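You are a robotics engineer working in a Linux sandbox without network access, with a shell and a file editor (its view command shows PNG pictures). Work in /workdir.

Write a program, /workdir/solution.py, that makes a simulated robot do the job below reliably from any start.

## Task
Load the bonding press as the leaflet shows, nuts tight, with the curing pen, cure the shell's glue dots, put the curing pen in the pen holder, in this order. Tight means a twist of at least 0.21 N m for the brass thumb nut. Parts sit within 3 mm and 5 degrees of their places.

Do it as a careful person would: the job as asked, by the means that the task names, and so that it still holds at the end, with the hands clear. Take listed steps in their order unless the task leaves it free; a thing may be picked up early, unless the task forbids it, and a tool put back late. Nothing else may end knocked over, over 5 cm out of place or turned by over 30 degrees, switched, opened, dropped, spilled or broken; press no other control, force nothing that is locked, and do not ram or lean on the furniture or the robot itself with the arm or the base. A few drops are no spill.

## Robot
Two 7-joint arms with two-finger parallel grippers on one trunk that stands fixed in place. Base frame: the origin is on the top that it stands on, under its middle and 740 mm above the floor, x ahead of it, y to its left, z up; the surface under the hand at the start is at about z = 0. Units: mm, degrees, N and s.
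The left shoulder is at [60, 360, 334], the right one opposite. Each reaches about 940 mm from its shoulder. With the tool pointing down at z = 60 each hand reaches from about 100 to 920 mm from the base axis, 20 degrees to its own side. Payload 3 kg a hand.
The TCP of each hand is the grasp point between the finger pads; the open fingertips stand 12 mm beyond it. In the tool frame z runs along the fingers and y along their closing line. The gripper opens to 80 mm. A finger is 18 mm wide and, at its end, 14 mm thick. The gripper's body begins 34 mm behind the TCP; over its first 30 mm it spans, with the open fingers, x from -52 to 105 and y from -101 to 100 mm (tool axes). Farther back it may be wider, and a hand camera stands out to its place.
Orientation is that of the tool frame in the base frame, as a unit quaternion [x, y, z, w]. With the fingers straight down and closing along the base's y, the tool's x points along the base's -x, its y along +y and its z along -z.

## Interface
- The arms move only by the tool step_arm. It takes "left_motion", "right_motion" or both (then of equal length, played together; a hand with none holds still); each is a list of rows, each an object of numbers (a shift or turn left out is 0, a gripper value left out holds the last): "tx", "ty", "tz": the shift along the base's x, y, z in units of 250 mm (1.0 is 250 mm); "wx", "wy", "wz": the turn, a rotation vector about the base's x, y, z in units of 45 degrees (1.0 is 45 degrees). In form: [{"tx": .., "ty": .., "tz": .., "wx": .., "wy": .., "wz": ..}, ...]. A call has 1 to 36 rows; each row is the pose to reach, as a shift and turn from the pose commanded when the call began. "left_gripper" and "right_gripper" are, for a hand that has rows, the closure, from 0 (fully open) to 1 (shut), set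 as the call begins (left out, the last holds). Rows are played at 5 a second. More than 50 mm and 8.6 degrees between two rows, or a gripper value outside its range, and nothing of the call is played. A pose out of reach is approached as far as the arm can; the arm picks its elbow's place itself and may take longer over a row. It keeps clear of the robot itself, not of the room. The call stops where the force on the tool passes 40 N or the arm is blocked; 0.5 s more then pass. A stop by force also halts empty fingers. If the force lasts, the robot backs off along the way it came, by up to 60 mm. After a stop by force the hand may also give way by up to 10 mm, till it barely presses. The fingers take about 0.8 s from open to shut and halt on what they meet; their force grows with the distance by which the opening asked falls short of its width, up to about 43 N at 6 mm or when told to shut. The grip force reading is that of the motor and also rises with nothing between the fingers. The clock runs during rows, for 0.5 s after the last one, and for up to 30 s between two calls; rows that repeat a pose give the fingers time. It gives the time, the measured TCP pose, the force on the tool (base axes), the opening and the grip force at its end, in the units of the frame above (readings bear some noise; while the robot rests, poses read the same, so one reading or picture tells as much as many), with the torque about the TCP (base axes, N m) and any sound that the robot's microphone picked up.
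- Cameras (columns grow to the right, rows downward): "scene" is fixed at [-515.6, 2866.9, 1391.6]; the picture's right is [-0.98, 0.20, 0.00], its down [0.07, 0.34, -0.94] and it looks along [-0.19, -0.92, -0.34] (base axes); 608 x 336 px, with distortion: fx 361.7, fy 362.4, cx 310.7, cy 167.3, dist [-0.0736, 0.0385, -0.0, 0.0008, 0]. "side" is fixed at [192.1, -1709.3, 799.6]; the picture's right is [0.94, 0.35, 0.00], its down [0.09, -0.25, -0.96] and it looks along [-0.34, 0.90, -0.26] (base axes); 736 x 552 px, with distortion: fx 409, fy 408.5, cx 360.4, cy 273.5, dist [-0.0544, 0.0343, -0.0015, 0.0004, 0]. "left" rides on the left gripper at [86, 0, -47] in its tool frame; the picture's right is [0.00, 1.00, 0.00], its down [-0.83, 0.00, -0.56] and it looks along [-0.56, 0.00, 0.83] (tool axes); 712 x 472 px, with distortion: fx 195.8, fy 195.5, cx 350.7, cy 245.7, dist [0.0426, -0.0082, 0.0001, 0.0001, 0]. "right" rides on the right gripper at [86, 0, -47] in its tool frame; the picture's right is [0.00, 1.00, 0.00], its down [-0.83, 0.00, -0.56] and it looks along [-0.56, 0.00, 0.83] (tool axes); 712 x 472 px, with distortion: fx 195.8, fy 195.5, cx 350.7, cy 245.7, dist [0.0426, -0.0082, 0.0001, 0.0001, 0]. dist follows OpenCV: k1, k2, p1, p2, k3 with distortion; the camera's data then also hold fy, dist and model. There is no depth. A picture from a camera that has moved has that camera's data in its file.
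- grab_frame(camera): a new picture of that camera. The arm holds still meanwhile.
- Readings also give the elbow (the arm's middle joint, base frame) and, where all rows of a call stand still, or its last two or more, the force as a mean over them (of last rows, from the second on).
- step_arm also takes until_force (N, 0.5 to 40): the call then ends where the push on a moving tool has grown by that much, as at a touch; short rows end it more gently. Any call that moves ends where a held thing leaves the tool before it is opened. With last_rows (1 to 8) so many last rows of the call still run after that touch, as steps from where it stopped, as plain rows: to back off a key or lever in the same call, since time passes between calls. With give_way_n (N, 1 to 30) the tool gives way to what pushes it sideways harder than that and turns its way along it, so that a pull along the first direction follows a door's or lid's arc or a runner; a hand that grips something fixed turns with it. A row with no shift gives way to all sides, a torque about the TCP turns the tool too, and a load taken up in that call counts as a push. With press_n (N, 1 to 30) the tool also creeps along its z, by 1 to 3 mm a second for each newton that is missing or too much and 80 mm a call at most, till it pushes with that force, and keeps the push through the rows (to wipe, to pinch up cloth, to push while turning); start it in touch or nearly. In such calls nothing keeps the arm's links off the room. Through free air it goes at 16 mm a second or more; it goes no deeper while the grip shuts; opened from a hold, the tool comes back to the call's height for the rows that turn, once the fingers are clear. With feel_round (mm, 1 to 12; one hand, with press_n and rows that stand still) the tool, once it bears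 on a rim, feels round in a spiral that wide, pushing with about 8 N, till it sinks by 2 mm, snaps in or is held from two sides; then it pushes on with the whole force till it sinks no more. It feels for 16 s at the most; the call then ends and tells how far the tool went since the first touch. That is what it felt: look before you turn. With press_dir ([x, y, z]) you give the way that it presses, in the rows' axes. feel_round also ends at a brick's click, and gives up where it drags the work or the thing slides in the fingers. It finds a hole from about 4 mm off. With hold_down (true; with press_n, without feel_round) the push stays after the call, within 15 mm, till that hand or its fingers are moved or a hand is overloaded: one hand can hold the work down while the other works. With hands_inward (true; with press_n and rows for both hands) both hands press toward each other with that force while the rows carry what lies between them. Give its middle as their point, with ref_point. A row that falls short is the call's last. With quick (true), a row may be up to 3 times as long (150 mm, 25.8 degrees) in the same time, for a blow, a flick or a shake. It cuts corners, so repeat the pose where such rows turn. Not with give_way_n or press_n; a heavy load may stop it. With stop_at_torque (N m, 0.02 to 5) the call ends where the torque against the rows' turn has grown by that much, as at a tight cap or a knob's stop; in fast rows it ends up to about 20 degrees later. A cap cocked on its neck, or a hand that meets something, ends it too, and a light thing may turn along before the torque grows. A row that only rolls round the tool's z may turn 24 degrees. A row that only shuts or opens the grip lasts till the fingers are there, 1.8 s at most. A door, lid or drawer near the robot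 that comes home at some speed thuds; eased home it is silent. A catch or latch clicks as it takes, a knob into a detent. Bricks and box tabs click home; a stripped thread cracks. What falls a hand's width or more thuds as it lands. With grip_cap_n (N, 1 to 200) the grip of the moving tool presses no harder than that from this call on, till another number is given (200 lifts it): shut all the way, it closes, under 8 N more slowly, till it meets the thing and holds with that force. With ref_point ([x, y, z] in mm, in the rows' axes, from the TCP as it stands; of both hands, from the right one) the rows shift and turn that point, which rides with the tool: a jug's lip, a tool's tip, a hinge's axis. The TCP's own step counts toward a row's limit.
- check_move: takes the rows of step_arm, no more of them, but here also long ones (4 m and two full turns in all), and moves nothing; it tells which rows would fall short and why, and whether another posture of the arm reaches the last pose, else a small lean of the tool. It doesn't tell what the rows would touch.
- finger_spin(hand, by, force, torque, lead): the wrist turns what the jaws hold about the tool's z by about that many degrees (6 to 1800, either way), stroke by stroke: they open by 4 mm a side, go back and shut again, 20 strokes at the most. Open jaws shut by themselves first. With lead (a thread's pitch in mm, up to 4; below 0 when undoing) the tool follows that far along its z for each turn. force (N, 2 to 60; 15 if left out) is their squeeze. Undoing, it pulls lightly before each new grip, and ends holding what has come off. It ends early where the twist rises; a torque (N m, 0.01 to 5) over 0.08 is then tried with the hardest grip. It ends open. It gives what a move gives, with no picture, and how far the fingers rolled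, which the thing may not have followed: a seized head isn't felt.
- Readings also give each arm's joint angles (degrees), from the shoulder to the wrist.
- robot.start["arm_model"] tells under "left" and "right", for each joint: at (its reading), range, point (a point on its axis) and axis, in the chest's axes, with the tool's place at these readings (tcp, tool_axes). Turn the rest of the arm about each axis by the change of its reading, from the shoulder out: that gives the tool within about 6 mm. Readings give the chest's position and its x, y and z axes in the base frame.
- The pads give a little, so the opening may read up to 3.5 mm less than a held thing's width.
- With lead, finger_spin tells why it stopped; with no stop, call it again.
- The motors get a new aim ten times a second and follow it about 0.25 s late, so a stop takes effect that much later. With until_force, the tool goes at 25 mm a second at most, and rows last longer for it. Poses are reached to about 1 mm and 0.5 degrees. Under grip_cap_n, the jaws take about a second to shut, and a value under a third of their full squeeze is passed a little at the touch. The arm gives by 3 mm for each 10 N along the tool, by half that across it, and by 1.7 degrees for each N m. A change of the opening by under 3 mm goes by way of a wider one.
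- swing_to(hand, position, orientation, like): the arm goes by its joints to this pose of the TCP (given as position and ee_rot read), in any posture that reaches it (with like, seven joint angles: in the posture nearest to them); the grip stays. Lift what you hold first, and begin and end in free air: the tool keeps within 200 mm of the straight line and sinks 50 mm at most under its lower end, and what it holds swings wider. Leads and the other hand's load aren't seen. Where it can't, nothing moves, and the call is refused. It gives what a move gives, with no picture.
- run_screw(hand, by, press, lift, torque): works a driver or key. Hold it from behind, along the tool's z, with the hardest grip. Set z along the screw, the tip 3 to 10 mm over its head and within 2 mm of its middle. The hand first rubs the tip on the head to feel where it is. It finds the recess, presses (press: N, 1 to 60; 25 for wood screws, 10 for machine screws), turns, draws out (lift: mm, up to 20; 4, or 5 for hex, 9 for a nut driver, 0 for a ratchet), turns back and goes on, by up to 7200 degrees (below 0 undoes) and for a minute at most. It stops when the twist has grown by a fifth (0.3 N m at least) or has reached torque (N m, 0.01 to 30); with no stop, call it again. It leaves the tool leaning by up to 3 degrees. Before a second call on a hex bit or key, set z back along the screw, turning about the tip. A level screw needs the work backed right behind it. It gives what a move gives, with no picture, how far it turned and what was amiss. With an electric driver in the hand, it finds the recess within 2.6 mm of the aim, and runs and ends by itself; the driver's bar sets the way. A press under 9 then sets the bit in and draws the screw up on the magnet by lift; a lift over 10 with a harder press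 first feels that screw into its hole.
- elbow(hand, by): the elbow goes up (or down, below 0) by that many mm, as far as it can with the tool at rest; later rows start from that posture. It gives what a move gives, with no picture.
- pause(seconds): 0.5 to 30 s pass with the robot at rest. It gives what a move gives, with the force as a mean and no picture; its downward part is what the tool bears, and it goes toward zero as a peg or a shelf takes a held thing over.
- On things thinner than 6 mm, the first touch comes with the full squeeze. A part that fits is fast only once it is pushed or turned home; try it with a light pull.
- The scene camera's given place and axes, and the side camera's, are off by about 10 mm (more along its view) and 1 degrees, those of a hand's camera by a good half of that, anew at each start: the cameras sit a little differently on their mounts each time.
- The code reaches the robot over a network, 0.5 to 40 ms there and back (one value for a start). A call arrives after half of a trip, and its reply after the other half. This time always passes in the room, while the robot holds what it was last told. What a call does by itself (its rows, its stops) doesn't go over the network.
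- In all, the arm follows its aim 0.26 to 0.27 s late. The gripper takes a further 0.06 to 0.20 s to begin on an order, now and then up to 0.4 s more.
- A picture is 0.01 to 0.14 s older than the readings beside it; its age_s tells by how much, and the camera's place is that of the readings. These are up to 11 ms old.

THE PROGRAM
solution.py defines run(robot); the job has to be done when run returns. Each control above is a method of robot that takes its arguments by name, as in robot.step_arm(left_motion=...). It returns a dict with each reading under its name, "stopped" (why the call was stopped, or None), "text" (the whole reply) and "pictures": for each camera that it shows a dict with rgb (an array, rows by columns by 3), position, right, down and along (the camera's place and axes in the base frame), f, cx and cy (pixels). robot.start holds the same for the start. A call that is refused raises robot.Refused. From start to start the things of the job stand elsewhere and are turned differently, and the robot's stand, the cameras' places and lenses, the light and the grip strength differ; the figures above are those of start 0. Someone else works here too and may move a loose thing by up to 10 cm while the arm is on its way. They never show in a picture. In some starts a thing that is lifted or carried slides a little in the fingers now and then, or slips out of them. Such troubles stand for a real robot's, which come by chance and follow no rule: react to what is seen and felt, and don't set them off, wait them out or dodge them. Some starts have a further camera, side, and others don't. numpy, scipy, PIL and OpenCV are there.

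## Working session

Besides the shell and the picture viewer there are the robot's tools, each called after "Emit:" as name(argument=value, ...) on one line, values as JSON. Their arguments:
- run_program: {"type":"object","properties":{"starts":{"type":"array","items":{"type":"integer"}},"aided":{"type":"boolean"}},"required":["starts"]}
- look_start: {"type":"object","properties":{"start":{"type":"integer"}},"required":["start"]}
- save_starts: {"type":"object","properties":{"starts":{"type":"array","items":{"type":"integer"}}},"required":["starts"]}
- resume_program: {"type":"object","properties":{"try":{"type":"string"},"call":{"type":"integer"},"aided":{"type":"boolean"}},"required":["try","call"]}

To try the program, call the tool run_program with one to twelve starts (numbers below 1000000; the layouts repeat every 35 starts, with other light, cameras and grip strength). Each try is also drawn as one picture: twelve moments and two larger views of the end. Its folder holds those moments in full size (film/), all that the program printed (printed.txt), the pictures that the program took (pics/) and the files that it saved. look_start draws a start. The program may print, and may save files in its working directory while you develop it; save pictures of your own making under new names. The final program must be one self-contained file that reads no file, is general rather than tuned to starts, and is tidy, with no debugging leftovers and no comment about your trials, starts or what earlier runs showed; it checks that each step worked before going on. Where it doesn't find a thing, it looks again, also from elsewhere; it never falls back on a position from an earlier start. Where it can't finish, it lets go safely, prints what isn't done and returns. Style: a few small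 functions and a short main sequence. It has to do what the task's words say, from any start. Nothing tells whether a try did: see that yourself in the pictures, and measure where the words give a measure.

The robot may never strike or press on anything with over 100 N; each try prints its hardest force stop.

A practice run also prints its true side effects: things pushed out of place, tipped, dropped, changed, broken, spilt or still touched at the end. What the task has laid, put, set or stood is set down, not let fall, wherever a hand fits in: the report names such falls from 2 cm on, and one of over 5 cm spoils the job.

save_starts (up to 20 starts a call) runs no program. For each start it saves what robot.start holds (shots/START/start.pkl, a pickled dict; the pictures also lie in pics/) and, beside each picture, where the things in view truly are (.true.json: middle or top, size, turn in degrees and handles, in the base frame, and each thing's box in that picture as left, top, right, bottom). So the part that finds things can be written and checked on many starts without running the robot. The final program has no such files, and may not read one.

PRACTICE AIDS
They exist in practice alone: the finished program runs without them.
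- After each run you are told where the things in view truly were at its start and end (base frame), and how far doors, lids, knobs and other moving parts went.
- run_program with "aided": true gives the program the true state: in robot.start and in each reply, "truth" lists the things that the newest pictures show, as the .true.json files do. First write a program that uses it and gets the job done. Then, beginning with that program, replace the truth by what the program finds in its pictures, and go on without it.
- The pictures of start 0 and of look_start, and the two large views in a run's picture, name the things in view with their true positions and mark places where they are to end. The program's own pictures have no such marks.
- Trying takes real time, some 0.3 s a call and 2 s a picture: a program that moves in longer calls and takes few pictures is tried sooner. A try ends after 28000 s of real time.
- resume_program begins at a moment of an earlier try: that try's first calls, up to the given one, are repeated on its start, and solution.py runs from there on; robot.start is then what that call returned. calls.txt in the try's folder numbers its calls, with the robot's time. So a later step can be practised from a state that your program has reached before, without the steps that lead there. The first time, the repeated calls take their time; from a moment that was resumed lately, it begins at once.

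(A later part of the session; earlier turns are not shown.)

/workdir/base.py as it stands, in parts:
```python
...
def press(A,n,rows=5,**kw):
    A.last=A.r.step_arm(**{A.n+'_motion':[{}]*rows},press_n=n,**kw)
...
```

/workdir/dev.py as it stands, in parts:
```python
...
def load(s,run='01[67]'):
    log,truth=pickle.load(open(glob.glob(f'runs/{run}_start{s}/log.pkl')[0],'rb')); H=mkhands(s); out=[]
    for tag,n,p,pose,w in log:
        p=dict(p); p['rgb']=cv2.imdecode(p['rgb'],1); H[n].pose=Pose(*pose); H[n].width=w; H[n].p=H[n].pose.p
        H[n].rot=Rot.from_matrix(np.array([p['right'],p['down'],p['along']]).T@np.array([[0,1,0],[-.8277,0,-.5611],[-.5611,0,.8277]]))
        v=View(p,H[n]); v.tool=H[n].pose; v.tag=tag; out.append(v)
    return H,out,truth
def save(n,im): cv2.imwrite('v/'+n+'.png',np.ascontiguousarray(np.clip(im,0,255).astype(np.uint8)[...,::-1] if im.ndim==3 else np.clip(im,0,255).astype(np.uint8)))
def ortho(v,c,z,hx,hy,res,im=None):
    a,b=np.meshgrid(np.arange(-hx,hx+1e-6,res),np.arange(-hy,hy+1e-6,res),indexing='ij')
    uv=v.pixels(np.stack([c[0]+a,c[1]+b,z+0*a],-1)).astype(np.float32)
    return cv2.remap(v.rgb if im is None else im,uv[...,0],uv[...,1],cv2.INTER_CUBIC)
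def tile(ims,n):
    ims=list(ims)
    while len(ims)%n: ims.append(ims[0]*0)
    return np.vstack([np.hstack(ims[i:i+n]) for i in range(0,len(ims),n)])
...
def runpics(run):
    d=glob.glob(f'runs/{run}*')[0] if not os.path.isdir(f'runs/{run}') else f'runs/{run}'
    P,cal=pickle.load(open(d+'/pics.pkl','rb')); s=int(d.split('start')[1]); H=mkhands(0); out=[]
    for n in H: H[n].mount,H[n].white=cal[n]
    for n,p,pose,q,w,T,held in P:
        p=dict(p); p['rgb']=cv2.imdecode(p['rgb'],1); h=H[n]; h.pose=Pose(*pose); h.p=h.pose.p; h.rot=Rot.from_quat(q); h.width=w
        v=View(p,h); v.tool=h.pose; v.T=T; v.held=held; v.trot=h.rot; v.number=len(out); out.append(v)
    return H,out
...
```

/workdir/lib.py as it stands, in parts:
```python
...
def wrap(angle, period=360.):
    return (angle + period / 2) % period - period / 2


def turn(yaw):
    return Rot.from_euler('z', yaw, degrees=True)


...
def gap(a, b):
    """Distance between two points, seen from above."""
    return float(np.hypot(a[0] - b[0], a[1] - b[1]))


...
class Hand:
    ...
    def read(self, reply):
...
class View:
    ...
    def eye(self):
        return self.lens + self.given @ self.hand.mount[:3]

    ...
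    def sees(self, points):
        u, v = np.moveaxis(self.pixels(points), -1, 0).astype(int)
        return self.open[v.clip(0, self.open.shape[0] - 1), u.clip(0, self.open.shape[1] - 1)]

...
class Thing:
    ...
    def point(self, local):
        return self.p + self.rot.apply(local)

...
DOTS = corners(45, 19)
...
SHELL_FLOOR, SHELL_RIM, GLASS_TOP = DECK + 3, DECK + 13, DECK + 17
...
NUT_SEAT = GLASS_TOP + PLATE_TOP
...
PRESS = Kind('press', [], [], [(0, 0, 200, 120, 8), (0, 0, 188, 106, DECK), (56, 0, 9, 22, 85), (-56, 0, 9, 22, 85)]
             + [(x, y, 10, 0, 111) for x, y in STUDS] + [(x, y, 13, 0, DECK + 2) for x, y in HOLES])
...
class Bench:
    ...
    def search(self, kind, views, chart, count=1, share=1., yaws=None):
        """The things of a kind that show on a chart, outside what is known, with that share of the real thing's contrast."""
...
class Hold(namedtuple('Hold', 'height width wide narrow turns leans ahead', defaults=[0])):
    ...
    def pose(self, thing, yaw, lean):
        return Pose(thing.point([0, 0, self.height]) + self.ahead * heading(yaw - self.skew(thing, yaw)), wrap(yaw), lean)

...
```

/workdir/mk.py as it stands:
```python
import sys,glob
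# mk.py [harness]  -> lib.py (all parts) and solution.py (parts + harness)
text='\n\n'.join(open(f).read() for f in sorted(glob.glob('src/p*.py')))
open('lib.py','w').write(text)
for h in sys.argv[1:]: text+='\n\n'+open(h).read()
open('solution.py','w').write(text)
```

```bash
cd /workdir && ls runs/04[34]*/brute* && python -u - <<'E'
from dev import *
f=sorted(glob.glob('runs/04[34]*/brute4.pkl'))[-1]
R,G=pickle.load(open(f,'rb'))
ok=[r for r in R if r[5]==0]
print(len(R),len(ok)); print(Counter(r[6][:50] for r in R).most_common(6))
for r in ok: print(r[0],r[1],r[2][0].round(),round(wrap(r[2][1])),r[2][2],'x',r[3],'m',r[4],{a:l for a,l in r[7].items() if l>=40},round(r[8]),round(r[9]))
xs=sorted({g[0] for g in G},reverse=True); ys=sorted({g[1] for g in G},reverse=True); D={(g[0],g[1]):g[2] for g in G}
print('     ',*[f'{y:4d}' for y in ys])
for x in xs: print(f'{x:4d} ',*[('   -' if (x,y) not in D else '   .' if not D[x,y] else f'{D[x,y][0][0]}{D[x,y][1]:3.0f}') for y in ys])
E
```

```text
runs/043_start32/brute21.pkl
runs/043_start33/brute4.pkl
175 16
[("eet the robot's body", 118), ('eet the other arm', 35), ('', 16), ('end (1 is at the shoulder)', 4), ('ts end (1 is at the shoulder)', 2)]
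left 0 [ -2. 216.  24.] -59 46 x -25 m 4 {} 7 121
left 80 [-26. 209.  24.] -51 46 x 0 m 4 {0: 60} 4 127
left 80 [-25. 207.  23.] -51 55 x 0 m 2 {} 39 116
right 80 [ 44. 214.  22.] 76 -10 x -25 m 12 {180: 60, 195: 40, 345: 40} 180 -91
right 80 [ 35. 191.  22.] 46 -10 x -25 m 2 {} 118 -117
right 80 [ 43. 211.  23.] 76 -20 x -25 m 4 {0: 40, 15: 40, 165: 60, 180: 40} 180 -99
right 80 [ 44. 218.  23.] 84 -20 x -25 m 12 {0: 60, 180: 70, 195: 50, 345: 40} 195 -91
left 40 [-23. 199.  24.] -51 46 x -25 m 4 {15: 50} 12 117
left 40 [-20. 197.  24.] -44 46 x -25 m 2 {165: 40} 5 144
right 40 [ 24. 211.  22.] 61 -10 x -25 m 4 {180: 40} 146 -120
right 40 [ 24. 215.  22.] 69 -10 x -25 m 12 {180: 50} 161 -115
right 40 [ 24. 218.  22.] 76 -10 x -25 m 12 {270: 40, 330: 40, 345: 60} 176 -110
right 40 [ 23. 213.  23.] 69 -20 x -25 m 4 {} 161 -128
right 40 [ 24. 216.  23.] 76 -20 x -25 m 8 {0: 60, 165: 40, 345: 40} 176 -119
right 40 [ 24. 220.  23.] 84 -20 x -25 m 12 {0: 80, 180: 50, 195: 40, 330: 40, 345: 50} 191 -111
right 40 [ 23. 223.  23.] 91 -20 x -25 m 12 {0: 70, 345: 70} 206 -104
       280  260  240  220  200  180  160  140  120  100
 310     -    - r  7 r  9 r  9 r  9 l  6 l  8 r 25 r 33
 290  r  7 r  7 r 10 r 10 r 10 r 10 r 10 l 14 r 33 r 43
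 270  r 10 r  9 r 10 r 10 r 10 r 29 r 35 r 40 r 35 r 57
 250  r 22 r 17 r 13 r 10 r 18    -    -    -    -    -
 230     .    . r 35 r 29 r 34    -    -    -    -    -
 210     -    -    - r 79 r 51    -    -    -    -    -
 130     -    -    -    -    .    -    -    -    -    -
 110     -    .    .    .    .    .    -    -    -    -
  90     -    -    -    .    .    .    .    .    -    -
  70     -    -    -    .    .    .    .    .    .    .
  50     -    -    -    .    .    .    .    .    .    .
  30     -    -    -    .    .    .    .    .    .    .
  10     -    -    -    .    .    .    .    .    .    .
 -10     -    -    -    .    .    .    .    .    .    .
 -30     -    -    -    .    .    .    .    .    .    .
 -50     -    -    -    .    .    .    .    .    .    .
 -70     -    -    -    .    .    .    .    .    .    .
 -90     -    -    -    .    .    .    .    .    .    .
```

```bash
cd /workdir && python mk.py h_log.py && python -c "import solution"
```

```text
(no output)
```

Emit:
run_program(starts=[90,92,93,94,95,96,97,98,99,100], aided=true)

```text
start 90: the program ran to its end; ended at 1316 s after 719 calls; force stops 0; side effects: none; picture: runs/047_start90/film.png
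truly, at the start (base frame, mm): grey cover shell middle [508.0, 311.0, 7.0], turned 10.0 degrees; green display middle [357.0, 408.0, 5.0], turned 151.0 degrees; cover glass middle [429.0, 294.0, 16.0], turned -84.0 degrees; black pressure plate middle [206.0, -206.0, 23.0], turned -164.0 degrees; brass thumb nut middle [243.0, -307.0, 7.0], turned 25.0 degrees; brass thumb nut middle [385.0, -140.0, 7.0], turned 121.0 degrees; curing pen middle [340.0, -370.0, 67.0], turned -90.0 degrees; pen holder top [340.0, -370.0, 6.0], turned -90.0 degrees; leaflet middle [575.0, -31.0, 133.0], turned -96.0 degrees
truly, at the end (base frame, mm): locating pin middle [262.0, -36.0, 70.0], turned -68.0 degrees; locating pin middle [261.0, 36.0, 70.0], turned -176.0 degrees; locating pin middle [188.0, -36.0, 70.0], turned -118.0 degrees; grey cover shell middle [225.0, 0.0, 70.0], turned -90.0 degrees; green display middle [225.0, 0.0, 72.0], turned 90.0 degrees; cover glass middle [225.0, 0.0, 79.0], turned -90.0 degrees; black pressure plate middle [225.0, 0.0, 104.0], turned -90.0 degrees; brass thumb nut middle [225.0, -78.0, 107.0], turned -111.0 degrees; brass thumb nut middle [225.0, 78.0, 106.0], turned 96.0 degrees; curing pen middle [339.0, -369.0, 67.0], turned -90.0 degrees; pen holder top [340.0, -370.0, 6.0], turned -90.0 degrees; green valve middle [335.0, -1070.0, 24.0], turned -90.0 degrees; throttle plate middle [240.0, -1070.0, 6.0], turned -90.0 degrees
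Trying again: the fingers did not get hold of the glass

start 92: the program ran to its end; ended at 1596 s after 848 calls; force stops 2, the hardest at 40 N; side effects: none; picture: runs/047_start92/film.png
truly, at the start (base frame, mm): locating pin middle [580.0, 169.0, 16.0], turned -27.0 degrees; locating pin middle [371.0, -296.0, 16.0], turned 122.0 degrees; grey cover shell middle [419.0, -13.0, 7.0], turned 157.0 degrees; green display middle [88.0, -54.0, 5.0], turned 126.0 degrees; cover glass middle [420.0, 166.0, 11.0], turned -86.0 degrees; black pressure plate middle [211.0, -358.0, 23.0], turned 134.0 degrees; brass thumb nut middle [370.0, -349.0, 7.0], turned 102.0 degrees; brass thumb nut middle [494.0, -364.0, 7.0], turned 98.0 degrees; curing pen middle [390.0, -520.0, 67.0], turned -90.0 degrees; pen holder top [390.0, -520.0, 6.0], turned -90.0 degrees; leaflet middle [650.0, -189.0, 133.0], turned -92.0 degrees
truly, at the end (base frame, mm): locating pin middle [312.0, -114.0, 70.0], turned -54.0 degrees; locating pin middle [239.0, -186.0, 70.0], turned 153.0 degrees; locating pin middle [239.0, -113.0, 70.0], turned 102.0 degrees; locating pin middle [312.0, -186.0, 70.0], turned -80.0 degrees; grey cover shell middle [275.0, -150.0, 70.0], turned 90.0 degrees; green display middle [275.0, -150.0, 72.0], turned -89.0 degrees; cover glass middle [275.0, -150.0, 79.0], turned -90.0 degrees; black pressure plate middle [275.0, -150.0, 104.0], turned -90.0 degrees; brass thumb nut middle [275.0, -72.0, 106.0], turned -3.0 degrees; brass thumb nut middle [275.0, -228.0, 106.0], turned -121.0 degrees; curing pen middle [390.0, -519.0, 67.0], turned -89.0 degrees; pen holder top [390.0, -520.0, 6.0], turned -90.0 degrees
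Stopped, since a glue dot still looks amber. Not done: curing the glue dots and putting the pen back

start 93: the program ran to its end; ended at 826 s after 492 calls; force stops 1, the hardest at 40 N; side effects: none; picture: runs/047_start93/film.png
truly, at the start (base frame, mm): locating pin middle [290.0, -2.0, 16.0], turned -159.0 degrees; grey cover shell middle [438.0, -82.0, 7.0], turned 3.0 degrees; green display middle [289.0, 318.0, 5.0], turned 86.0 degrees; cover glass middle [392.0, 172.0, 2.0], turned -70.0 degrees; black pressure plate middle [211.0, -450.0, 23.0], turned 15.0 degrees; brass thumb nut middle [367.0, -347.0, 7.0], turned -130.0 degrees; brass thumb nut middle [394.0, -262.0, 7.0], turned -119.0 degrees; curing pen middle [390.0, -520.0, 67.0], turned -90.0 degrees; pen holder top [390.0, -520.0, 6.0], turned -90.0 degrees; leaflet middle [625.0, -124.0, 133.0], turned -94.0 degrees
truly, at the end (base frame, mm): locating pin middle [237.0, -185.0, 71.0], turned -75.0 degrees; locating pin middle [312.0, -114.0, 70.0], turned 102.0 degrees; locating pin middle [238.0, -114.0, 70.0], turned 165.0 degrees; locating pin middle [312.0, -186.0, 70.0], turned -16.0 degrees; grey cover shell middle [274.0, -149.0, 71.0], turned 89.0 degrees; green display middle [274.0, -149.0, 72.0], turned 89.0 degrees; cover glass middle [392.0, 172.0, 2.0], turned -70.0 degrees; black pressure plate middle [211.0, -450.0, 23.0], turned 15.0 degrees; brass thumb nut middle [367.0, -347.0, 7.0], turned -130.0 degrees; brass thumb nut middle [394.0, -262.0, 7.0], turned -119.0 degrees; curing pen middle [390.0, -520.0, 67.0], turned -90.0 degrees; pen holder top [390.0, -520.0, 6.0], turned -90.0 degrees
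Trying again: the locating pin slipped out of the fingers
Trying again: the display does not sit in its place
Stopped, since no display is to be found. Not done: loading the display, loading the glass, loading the pressure plate, tightening the nuts, curing the glue dots and putting the pen back

start 94: the program ran to its end; ended at 1203 s after 651 calls; force stops 0; side effects: none; picture: runs/047_start94/film.png
truly, at the start (base frame, mm): locating pin middle [429.0, 219.0, 16.0], turned 66.0 degrees; locating pin middle [415.0, 272.0, 16.0], turned 154.0 degrees; grey cover shell middle [426.0, -26.0, 7.0], turned -119.0 degrees; green display middle [356.0, 143.0, 5.0], turned -27.0 degrees; cover glass middle [470.0, 141.0, 16.0], turned -90.0 degrees; black pressure plate middle [215.0, -540.0, 23.0], turned 42.0 degrees; brass thumb nut middle [427.0, -217.0, 7.0], turned 105.0 degrees; brass thumb nut middle [373.0, -124.0, 7.0], turned -24.0 degrees; curing pen middle [390.0, -520.0, 67.0], turned -90.0 degrees; pen holder top [390.0, -520.0, 6.0], turned -90.0 degrees; leaflet middle [631.0, -148.0, 133.0], turned -84.0 degrees
truly, at the end (base frame, mm): locating pin middle [238.0, -114.0, 70.0], turned -7.0 degrees; locating pin middle [312.0, -114.0, 70.0], turned 91.0 degrees; locating pin middle [312.0, -185.0, 70.0], turned 16.0 degrees; locating pin middle [239.0, -186.0, 70.0], turned -26.0 degrees; grey cover shell middle [274.0, -150.0, 70.0], turned -90.0 degrees; green display middle [275.0, -150.0, 72.0], turned -90.0 degrees; cover glass middle [275.0, -150.0, 79.0], turned -90.0 degrees; black pressure plate middle [276.0, -149.0, 103.0], turned 90.0 degrees; brass thumb nut middle [275.0, -72.0, 106.0], turned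 -108.0 degrees; brass thumb nut middle [275.0, -228.0, 106.0], turned -6.0 degrees; curing pen middle [391.0, -520.0, 67.0], turned -90.0 degrees; pen holder top [390.0, -520.0, 6.0], turned -90.0 degrees

start 95: the program ran to its end; ended at 1499 s after 727 calls; force stops 0; side effects: none; picture: runs/047_start95/film.png
truly, at the start (base frame, mm): locating pin middle [371.0, 336.0, 16.0], turned 169.0 degrees; grey cover shell middle [452.0, 103.0, 7.0], turned -99.0 degrees; green display middle [374.0, 517.0, 5.0], turned 113.0 degrees; cover glass middle [471.0, 425.0, 16.0], turned -90.0 degrees; black pressure plate middle [216.0, -214.0, 23.0], turned -13.0 degrees; brass thumb nut middle [366.0, -117.0, 7.0], turned 121.0 degrees; brass thumb nut middle [470.0, -20.0, 7.0], turned 156.0 degrees; curing pen middle [390.0, -220.0, 67.0], turned -90.0 degrees; pen holder top [390.0, -220.0, 6.0], turned -90.0 degrees; leaflet middle [625.0, 179.0, 133.0], turned -93.0 degrees
truly, at the end (base frame, mm): locating pin middle [312.0, 187.0, 70.0], turned -43.0 degrees; locating pin middle [312.0, 115.0, 70.0], turned 11.0 degrees; locating pin middle [238.0, 114.0, 70.0], turned 97.0 degrees; grey cover shell middle [274.0, 150.0, 70.0], turned -90.0 degrees; green display middle [275.0, 150.0, 72.0], turned 91.0 degrees; cover glass middle [275.0, 150.0, 79.0], turned -90.0 degrees; black pressure plate middle [275.0, 150.0, 103.0], turned -90.0 degrees; brass thumb nut middle [275.0, 72.0, 106.0], turned -147.0 degrees; curing pen middle [390.0, -220.0, 67.0], turned -90.0 degrees; pen holder top [390.0, -220.0, 6.0], turned -90.0 degrees; green valve middle [385.0, -920.0, 24.0], turned -90.0 degrees; throttle plate middle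 [290.0, -920.0, 6.0], turned -90.0 degrees; blue valve middle [385.0, -975.0, 24.0], turned -90.0 degrees; throttle plate middle [290.0, -975.0, 6.0], turned -90.0 degrees; yellow valve middle [385.0, -1030.0, 24.0], turned -90.0 degrees; throttle plate middle [290.0, -1030.0, 6.0], turned -90.0 degrees
Trying again: the locating pin is not where it was

start 96: the program ran to its end; ended at 1193 s after 577 calls; force stops 0; side effects: none; picture: runs/047_start96/film.png
truly, at the start (base frame, mm): locating pin middle [490.0, 0.0, 16.0], turned -137.0 degrees; locating pin middle [381.0, 260.0, 16.0], turned 90.0 degrees; grey cover shell middle [576.0, 313.0, 7.0], turned 90.0 degrees; green display middle [110.0, 55.0, 5.0], turned -140.0 degrees; cover glass middle [455.0, 280.0, 16.0], turned -90.0 degrees; black pressure plate middle [279.0, -236.0, 23.0], turned 177.0 degrees; brass thumb nut middle [317.0, -338.0, 7.0], turned 129.0 degrees; brass thumb nut middle [184.0, -160.0, 7.0], turned 144.0 degrees; curing pen middle [390.0, -370.0, 67.0], turned -90.0 degrees; pen holder top [390.0, -370.0, 6.0], turned -90.0 degrees; leaflet middle [635.0, -28.0, 133.0], turned -83.0 degrees
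truly, at the end (base frame, mm): locating pin middle [312.0, 36.0, 70.0], turned -165.0 degrees; locating pin middle [312.0, -36.0, 70.0], turned 106.0 degrees; locating pin middle [238.0, -36.0, 70.0], turned -14.0 degrees; grey cover shell middle [275.0, 0.0, 70.0], turned 90.0 degrees; cover glass middle [275.0, 0.0, 79.0], turned -90.0 degrees; black pressure plate middle [274.0, -1.0, 104.0], turned -90.0 degrees; brass thumb nut middle [275.0, -78.0, 106.0], turned -34.0 degrees; curing pen middle [392.0, -370.0, 67.0], turned -90.0 degrees; pen holder top [390.0, -370.0, 6.0], turned -90.0 degrees; green valve middle [385.0, -1070.0, 24.0], turned -90.0 degrees; throttle plate middle [290.0, -1070.0, 6.0], turned -90.0 degrees

start 97: the program ran to its end; ended at 1307 s after 695 calls; force stops 0; side effects: none; picture: runs/047_start97/film.png
truly, at the start (base frame, mm): locating pin middle [442.0, -171.0, 16.0], turned 163.0 degrees; locating pin middle [435.0, 46.0, 16.0], turned 34.0 degrees; locating pin middle [502.0, -12.0, 16.0], turned -118.0 degrees; grey cover shell middle [400.0, 399.0, 7.0], turned 61.0 degrees; green display middle [464.0, -105.0, 5.0], turned -2.0 degrees; cover glass middle [410.0, 173.0, 4.0], turned -67.0 degrees; black pressure plate middle [223.0, -464.0, 23.0], turned 6.0 degrees; brass thumb nut middle [233.0, -244.0, 7.0], turned 70.0 degrees; brass thumb nut middle [454.0, -299.0, 7.0], turned -75.0 degrees; curing pen middle [390.0, -420.0, 67.0], turned -90.0 degrees; pen holder top [390.0, -420.0, 6.0], turned -90.0 degrees; leaflet middle [642.0, -55.0, 133.0], turned -93.0 degrees
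truly, at the end (base frame, mm): locating pin middle [239.0, -14.0, 70.0], turned -53.0 degrees; locating pin middle [312.0, -86.0, 70.0], turned -87.0 degrees; locating pin middle [312.0, -14.0, 70.0], turned 24.0 degrees; locating pin middle [239.0, -86.0, 70.0], turned -179.0 degrees; grey cover shell middle [276.0, -50.0, 70.0], turned 90.0 degrees; green display middle [275.0, -51.0, 72.0], turned -90.0 degrees; cover glass middle [275.0, -51.0, 79.0], turned -90.0 degrees; black pressure plate middle [274.0, -50.0, 104.0], turned 90.0 degrees; brass thumb nut middle [275.0, -128.0, 106.0], turned -29.0 degrees; brass thumb nut middle [275.0, 28.0, 107.0], turned -173.0 degrees; curing pen middle [389.0, -420.0, 67.0], turned -91.0 degrees; pen holder top [390.0, -420.0, 6.0], turned -90.0 degrees
Trying again: the locating pin is not where it was

start 98: the program ran to its end; ended at 1228 s after 657 calls; force stops 0; side effects: none; picture: runs/047_start98/film.png
truly, at the start (base frame, mm): locating pin middle [510.0, 311.0, 16.0], turned -4.0 degrees; locating pin middle [425.0, 71.0, 16.0], turned 125.0 degrees; locating pin middle [465.0, 501.0, 16.0], turned 78.0 degrees; grey cover shell middle [372.0, 543.0, 7.0], turned 159.0 degrees; green display middle [90.0, 97.0, 5.0], turned 114.0 degrees; cover glass middle [382.0, 379.0, 2.0], turned -86.0 degrees; black pressure plate middle [399.0, -83.0, 23.0], turned 115.0 degrees; brass thumb nut middle [475.0, 120.0, 7.0], turned 168.0 degrees; curing pen middle [390.0, -270.0, 67.0], turned -90.0 degrees; pen holder top [390.0, -270.0, 6.0], turned -90.0 degrees; leaflet middle [646.0, 85.0, 133.0], turned -89.0 degrees
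truly, at the end (base frame, mm): locating pin middle [312.0, 136.0, 70.0], turned 97.0 degrees; locating pin middle [238.0, 136.0, 70.0], turned 3.0 degrees; locating pin middle [312.0, 64.0, 70.0], turned 168.0 degrees; locating pin middle [239.0, 64.0, 70.0], turned -72.0 degrees; grey cover shell middle [275.0, 100.0, 70.0], turned 90.0 degrees; cover glass middle [276.0, 100.0, 79.0], turned -90.0 degrees; black pressure plate middle [276.0, 100.0, 103.0], turned 90.0 degrees; brass thumb nut middle [275.0, 22.0, 106.0], turned -62.0 degrees; brass thumb nut middle [275.0, 178.0, 106.0], turned -159.0 degrees; curing pen middle [391.0, -270.0, 67.0], turned -89.0 degrees; pen holder top [390.0, -270.0, 6.0], turned -90.0 degrees; green valve middle [385.0, -970.0, 24.0], turned -90.0 degrees; throttle plate middle [290.0, -970.0, 6.0], turned -90.0 degrees; blue valve middle [385.0, -1025.0, 24.0], turned -90.0 degrees; throttle plate middle [290.0, -1025.0, 6.0], turned -90.0 degrees; yellow valve middle [385.0, -1080.0, 24.0], turned -90.0 degrees
Trying again: the fingers did not get hold of the glass

start 99: the program ran to its end; ended at 2048 s after 1040 calls; force stops 1, the hardest at 40 N; side effects: none; picture: runs/047_start99/film.png
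truly, at the start (base frame, mm): locating pin middle [400.0, -63.0, 16.0], turned 173.0 degrees; locating pin middle [528.0, 4.0, 16.0], turned 89.0 degrees; grey cover shell middle [116.0, 124.0, 7.0], turned -169.0 degrees; green display middle [335.0, 319.0, 5.0], turned -179.0 degrees; cover glass middle [461.0, 106.0, 16.0], turned -101.0 degrees; black pressure plate middle [214.0, -415.0, 23.0], turned 37.0 degrees; brass thumb nut middle [427.0, -387.0, 7.0], turned -30.0 degrees; brass thumb nut middle [363.0, -638.0, 7.0], turned -116.0 degrees; curing pen middle [390.0, -520.0, 67.0], turned -90.0 degrees; pen holder top [390.0, -520.0, 6.0], turned -90.0 degrees; leaflet middle [659.0, -190.0, 133.0], turned -92.0 degrees
truly, at the end (base frame, mm): locating pin middle [238.0, -114.0, 70.0], turned -177.0 degrees; locating pin middle [312.0, -186.0, 70.0], turned 18.0 degrees; locating pin middle [238.0, -186.0, 70.0], turned 66.0 degrees; locating pin middle [312.0, -113.0, 70.0], turned 174.0 degrees; grey cover shell middle [276.0, -150.0, 70.0], turned -90.0 degrees; green display middle [277.0, -150.0, 72.0], turned 90.0 degrees; cover glass middle [276.0, -150.0, 79.0], turned -90.0 degrees; black pressure plate middle [275.0, -149.0, 103.0], turned 90.0 degrees; brass thumb nut middle [275.0, -72.0, 106.0], turned -71.0 degrees; brass thumb nut middle [275.0, -228.0, 106.0], turned -34.0 degrees; curing pen middle [390.0, -520.0, 67.0], turned -90.0 degrees; pen holder top [390.0, -520.0, 6.0], turned -90.0 degrees
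Trying again: the fingers did not get hold of the display
Trying again: the display slipped out of the fingers
Stopped, since a glue dot still looks amber. Not done: curing the glue dots and putting the pen back

start 100: the program ran to its end; ended at 1545 s after 818 calls; force stops 1, the hardest at 40 N; side effects: none; picture: runs/047_start100/film.png
truly, at the start (base frame, mm): locating pin middle [470.0, 40.0, 16.0], turned -72.0 degrees; locating pin middle [489.0, -308.0, 16.0], turned 49.0 degrees; grey cover shell middle [186.0, 242.0, 7.0], turned -54.0 degrees; green display middle [467.0, -20.0, 5.0], turned 42.0 degrees; cover glass middle [552.0, 115.0, 2.0], turned -96.0 degrees; black pressure plate middle [231.0, -371.0, 23.0], turned 121.0 degrees; brass thumb nut middle [376.0, -321.0, 7.0], turned 1.0 degrees; brass thumb nut middle [227.0, -615.0, 7.0], turned -172.0 degrees; curing pen middle [390.0, -520.0, 67.0], turned -90.0 degrees; pen holder top [390.0, -520.0, 6.0], turned -90.0 degrees; leaflet middle [645.0, -175.0, 133.0], turned -91.0 degrees
truly, at the end (base frame, mm): locating pin middle [312.0, -186.0, 70.0], turned -132.0 degrees; locating pin middle [238.0, -114.0, 70.0], turned -154.0 degrees; locating pin middle [239.0, -187.0, 70.0], turned 44.0 degrees; locating pin middle [312.0, -114.0, 70.0], turned 51.0 degrees; grey cover shell middle [275.0, -149.0, 70.0], turned -90.0 degrees; green display middle [276.0, -150.0, 72.0], turned 90.0 degrees; cover glass middle [275.0, -150.0, 79.0], turned -90.0 degrees; black pressure plate middle [275.0, -149.0, 103.0], turned -90.0 degrees; brass thumb nut middle [275.0, -72.0, 106.0], turned -87.0 degrees; brass thumb nut middle [275.0, -228.0, 106.0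], turned -23.0 degrees; curing pen middle [391.0, -520.0, 67.0], turned -89.0 degrees; pen holder top [390.0, -520.0, 6.0], turned -90.0 degrees
Trying again: the shell slipped out of the fingers
Trying again: the thumb nut slipped out of the fingers
Stopped, since a glue dot still looks amber. Not done: curing the glue dots and putting the pen back
```

```bash
cd /workdir; for s in 92 99 100 94; do echo == $s; ./lg 047_start$s " cure$" 200 | grep -A1 "is_pale" | grep -- '->' | sed 's/dtype=float32//g; s/array//g' | head -20; done
```

```text
== 92
 1282   -> False 0.000 
 1284   -> False 0.000 
 1303   -> False 0.000 
 1305   -> False 0.000 
 1412   -> True 0.086 [([41.9, 43.6, 38.3], ), ([55.1, 62.1, 55.1], )]
 1414   -> True 0.035 [([43.3, 46.8, 42.3], ), ([48.4, 54.7, 48.6], )]
 1432   -> False 0.003 [([42.7, 48. , 45.4], ), ([45.3, 52. , 47.6], )]
 1434   -> True 0.072 [([38.9, 42. , 38.8], ), ([49.8, 57.6, 53.4], )]
 1489   -> False 0.004 [([42.7, 48. , 45.4], ), ([43.6, 50. , 45.9], )]
 1541   -> False 0.006 [([42.7, 48. , 45.4], ), ([45.6, 52.3, 48.1], )]
== 99
 1730   -> False 0.000 
 1732   -> False 0.000 
 1751   -> False 0.000 
 1753   -> False 0.000 
 1861   -> True 0.091 [([42.3, 42.2, 38.1], ), ([46.6, 50.7, 46.2], )]
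 1863   -> True 0.053 [([40.5, 41.7, 38.1], ), ([42.5, 46.3, 42.2], )]
 1880   -> False 0.010 [([44.9, 49.4, 47.4], ), ([41.4, 46.3, 44. ], )]
 1882   -> True 0.034 [([47.2, 51. , 49.4], ), ([56.8, 63.8, 61.2], )]
 1937   -> False 0.015 [([44.9, 49.4, 47.4], ), ([41.7, 46.8, 44.6], )]
 1992   -> False 0.016 [([44.9, 49.4, 47.4], ), ([45.7, 51.2, 49. ], )]
== 100
 1233   -> False 0.000 
 1234   -> False 0.000 
 1253   -> False 0.000 
 1255   -> False 0.000 
 1363   -> True 0.124 [([53.1, 50.9, 45. ], ), ([60.1, 64.4, 58.5], )]
 1365   -> True 0.060 [([46.4, 47.2, 42.6], ), ([50.2, 53.7, 49.3], )]
 1382   -> False 0.016 [([46.8, 48.1, 44.3], ), ([52.5, 55. , 50.3], )]
 1384   -> True 0.092 [([53.3, 52. , 46.6], ), ([48.5, 51.3, 46.8], )]
 1434   -> False 0.016 [([46.8, 48.1, 44.3], ), ([51.8, 54.7, 49.4], )]
 1490   -> False 0.015 [([46.8, 48.1, 44.3], ), ([50.3, 53. , 47.9], )]
== 94
 1039   -> False 0.000 
 1040   -> False 0.000 
 1060   -> False 0.000 
 1061   -> False 0.000 
 1174   -> True 0.090 [([49.4, 49.8, 46.3], ), ([61.3, 67.4, 63. ], )]
 1176   -> True 0.085 [([54.2, 54.7, 51.2], ), ([54.5, 60.1, 55.8], )]
 1193   -> True 0.039 [([50.9, 54.1, 52.4], ), ([48.9, 54.5, 51.9], )]
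 1195   -> True 0.043 [([46.8, 50. , 47.9], ), ([46.7, 52.3, 49.7], )]
```

```bash
cd /workdir && python -u - <<'E'
from dev import *
import re
rows=[]
for s in (92,99,100):
    run=f'047_start{s}'; H,V=runpics(run); L=open(f'runs/{run}/log.txt').read()
    m=re.search(r'<press \[ *(\S+) +(\S+) +\S+ *\] y(\S+)>',L); press=Thing(PRESS,np.array([float(m[1]),float(m[2]),0]),turn(float(m[3])))
    for k,dot in enumerate(DOTS):
        p=press.point([*dot,SHELL_RIM]); vs=[v for v in V if not v.held and gap(v.eye,p)<6 and abs(v.eye[2]-p[2]-125)<6]
        print(s,dot,p,[(v.number,v.hand.name[0],round(v.pose.yaw),round(v.pose.lean),round(gap(v.eye,p),1)) for v in vs[:2]])
        if k in (0,2): rows+= [np.clip(ortho(v,p,SHELL_RIM,14,14,.125).astype(float)*2.2,0,255) for v in vs[:2]]
save('a',tile(rows,4))
E
```

```text
92 (45, 19) [ 256.2 -105.    77. ] [(83, 'l', -67, 10, 3.7), (94, 'l', -67, 10, 2.2)]
92 (45, -19) [ 294.2 -105.    77. ] [(84, 'l', -63, 10, 0.9), (95, 'l', -63, 10, 2.0)]
92 (-45, -19) [ 294.2 -195.    77. ] [(85, 'r', 35, 10, 5.1), (96, 'r', 36, 10, 5.4)]
92 (-45, 19) [ 256.2 -195.    77. ] [(86, 'r', 40, 10, 5.5), (97, 'r', 40, 10, 5.8)]
99 (45, 19) [ 256.2 -104.6   77. ] []
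99 (45, -19) [ 294.2 -104.6   77. ] []
99 (-45, -19) [ 294.2 -194.6   77. ] [(96, 'r', 35, 10, 6.0), (113, 'r', 35, 10, 5.1)]
99 (-45, 19) [ 256.2 -194.6   77. ] [(97, 'r', 40, 10, 2.5), (108, 'r', 40, 10, 2.3)]
100 (45, 19) [ 256.2 -104.9   77. ] []
100 (45, -19) [ 294.2 -104.9   77. ] [(100, 'l', -64, 10, 5.1)]
100 (-45, -19) [ 294.2 -194.9   77. ] []
100 (-45, 19) [ 256.2 -194.9   77. ] []
```

View /workdir/v/a.png

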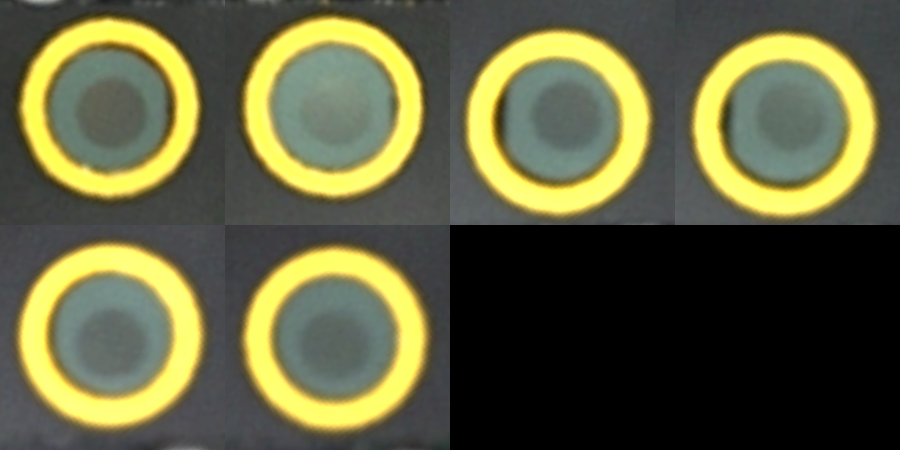

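```bash
cd /workdir && cat > t_dot.py <<'E'
from dev import *
import re
out=[]
for d in sorted(glob.glob('runs/04[57]_*')):
    run=d.split('/')[1]; L=open(d+'/log.txt').read()
    if 'is_pale' not in L: continue
    H,V=runpics(run)
    m=re.search(r'<press \[ *(\S+) +(\S+) +\S+ *\] y(\S+)>',L); press=Thing(PRESS,np.array([float(m[1]),float(m[2]),0]),turn(float(m[3])))
    for k,dot in enumerate(DOTS):
        p=press.point([*dot,SHELL_RIM]); vs=[v for v in V[40:] if not v.held and gap(v.eye,p)<12 and abs(v.eye[2]-p[2]-125)<10 and v.width>70]
        if len(vs)<2: print(run,k,len(vs)); continue
        out.append((run,k,p,[(ortho(v,p,SHELL_RIM,14,14,.25),v.hand.name,v.pose,v.eye,v.hand.white) for v in vs]))
pickle.dump(out,open('cache/dots.pkl','wb'))
save('a',tile([np.clip(x[3][j][0].astype(float)*2.5,0,255) for x in out for j in (0,1)],8)[:113*9])
print([o[0] for o in out[::4]])
E
python t_dot.py
```

```text
Traceback (most recent call last):
  File "/workdir/t_dot.py", line 10, in <module>
    p=press.point([*dot,SHELL_RIM]); vs=[v for v in V[40:] if not v.held and gap(v.eye,p)<12 and abs(v.eye[2]-p[2]-125)<10 and v.width>70]
                                                                                                                               ^^^^^^^
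AttributeError: 'View' object has no attribute 'width'
```

```bash
cd /workdir && sed -i 's/ and v.width>70//' t_dot.py && python t_dot.py
```

```text
045_start70 0 1
045_start70 1 0
045_start70 3 1
045_start72 0 0
045_start72 1 0
045_start72 2 0
045_start72 3 0
047_start100 0 0
['045_start70', '045_start73', '045_start76', '045_start78', '045_start79', '045_start91', '047_start90', '047_start92', '047_start94', '047_start95', '047_start96', '047_start97', '047_start98', '047_start99']
```

View /workdir/v/a.png

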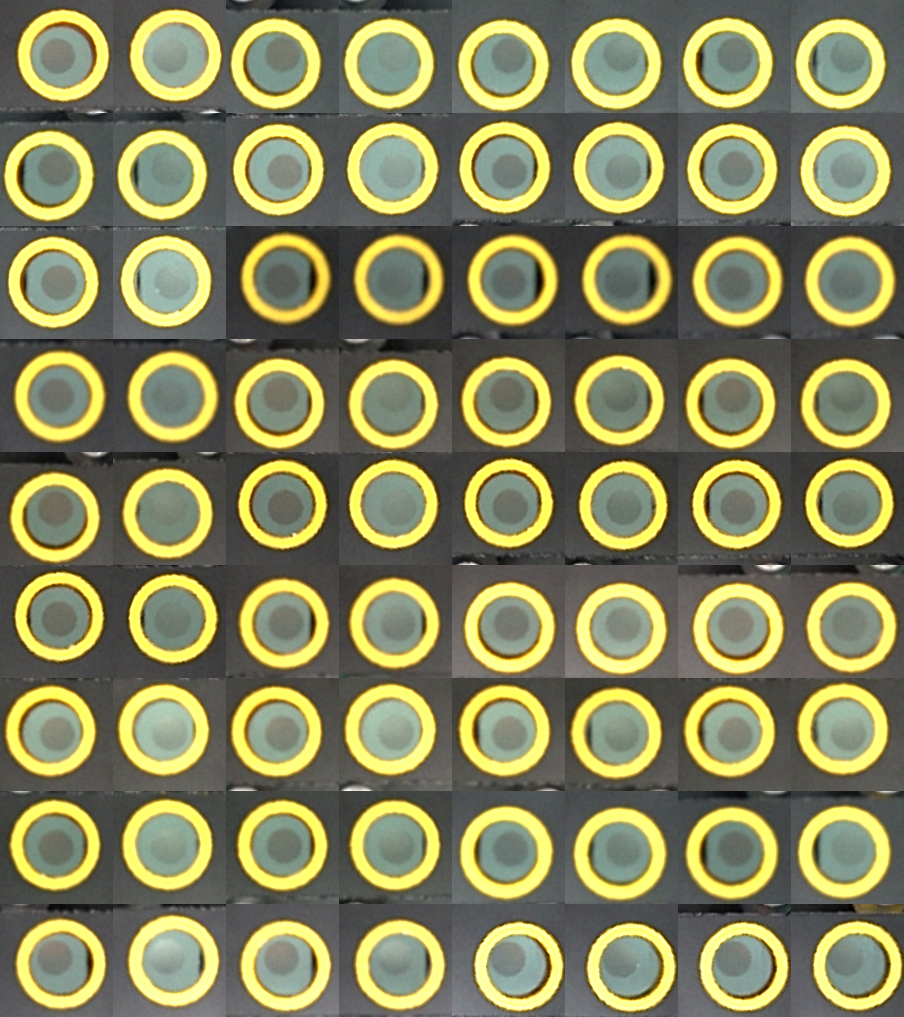

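```bash
cd /workdir && python -u - <<'E'
from dev import *
import re
rows=[]
for s in (92,100):
    run=f'047_start{s}'; H,V=runpics(run); L=open(f'runs/{run}/log.txt').read()
    m=re.search(r'<press \[ *(\S+) +(\S+) +\S+ *\] y(\S+)>',L); press=Thing(PRESS,np.array([float(m[1]),float(m[2]),0]),turn(float(m[3])))
    p=press.point([*DOTS[2],NUT_SEAT]); n0=int(re.findall(r'#(\d+)',L[:L.index(' cure\n')])[-1])
    vs=[v for v in V[n0-3:] if v.sees(p) and np.linalg.norm(v.eye-p)<260][:24]
    for v in vs:
        im=np.clip(ortho(v,p,NUT_SEAT,14,14,.25).astype(float)*2.2,0,255).astype(np.uint8).copy()
        cv2.putText(im,f'{v.number} {np.degrees(np.arctan2(gap(v.eye,p),v.eye[2]-p[2])):.0f}',(2,12),0,.4,(255,255,255)); rows.append(im)
    while len(rows)%8: rows.append(rows[0]*0)
save('a',tile(rows,8))
E
```

```text
(no output)
```

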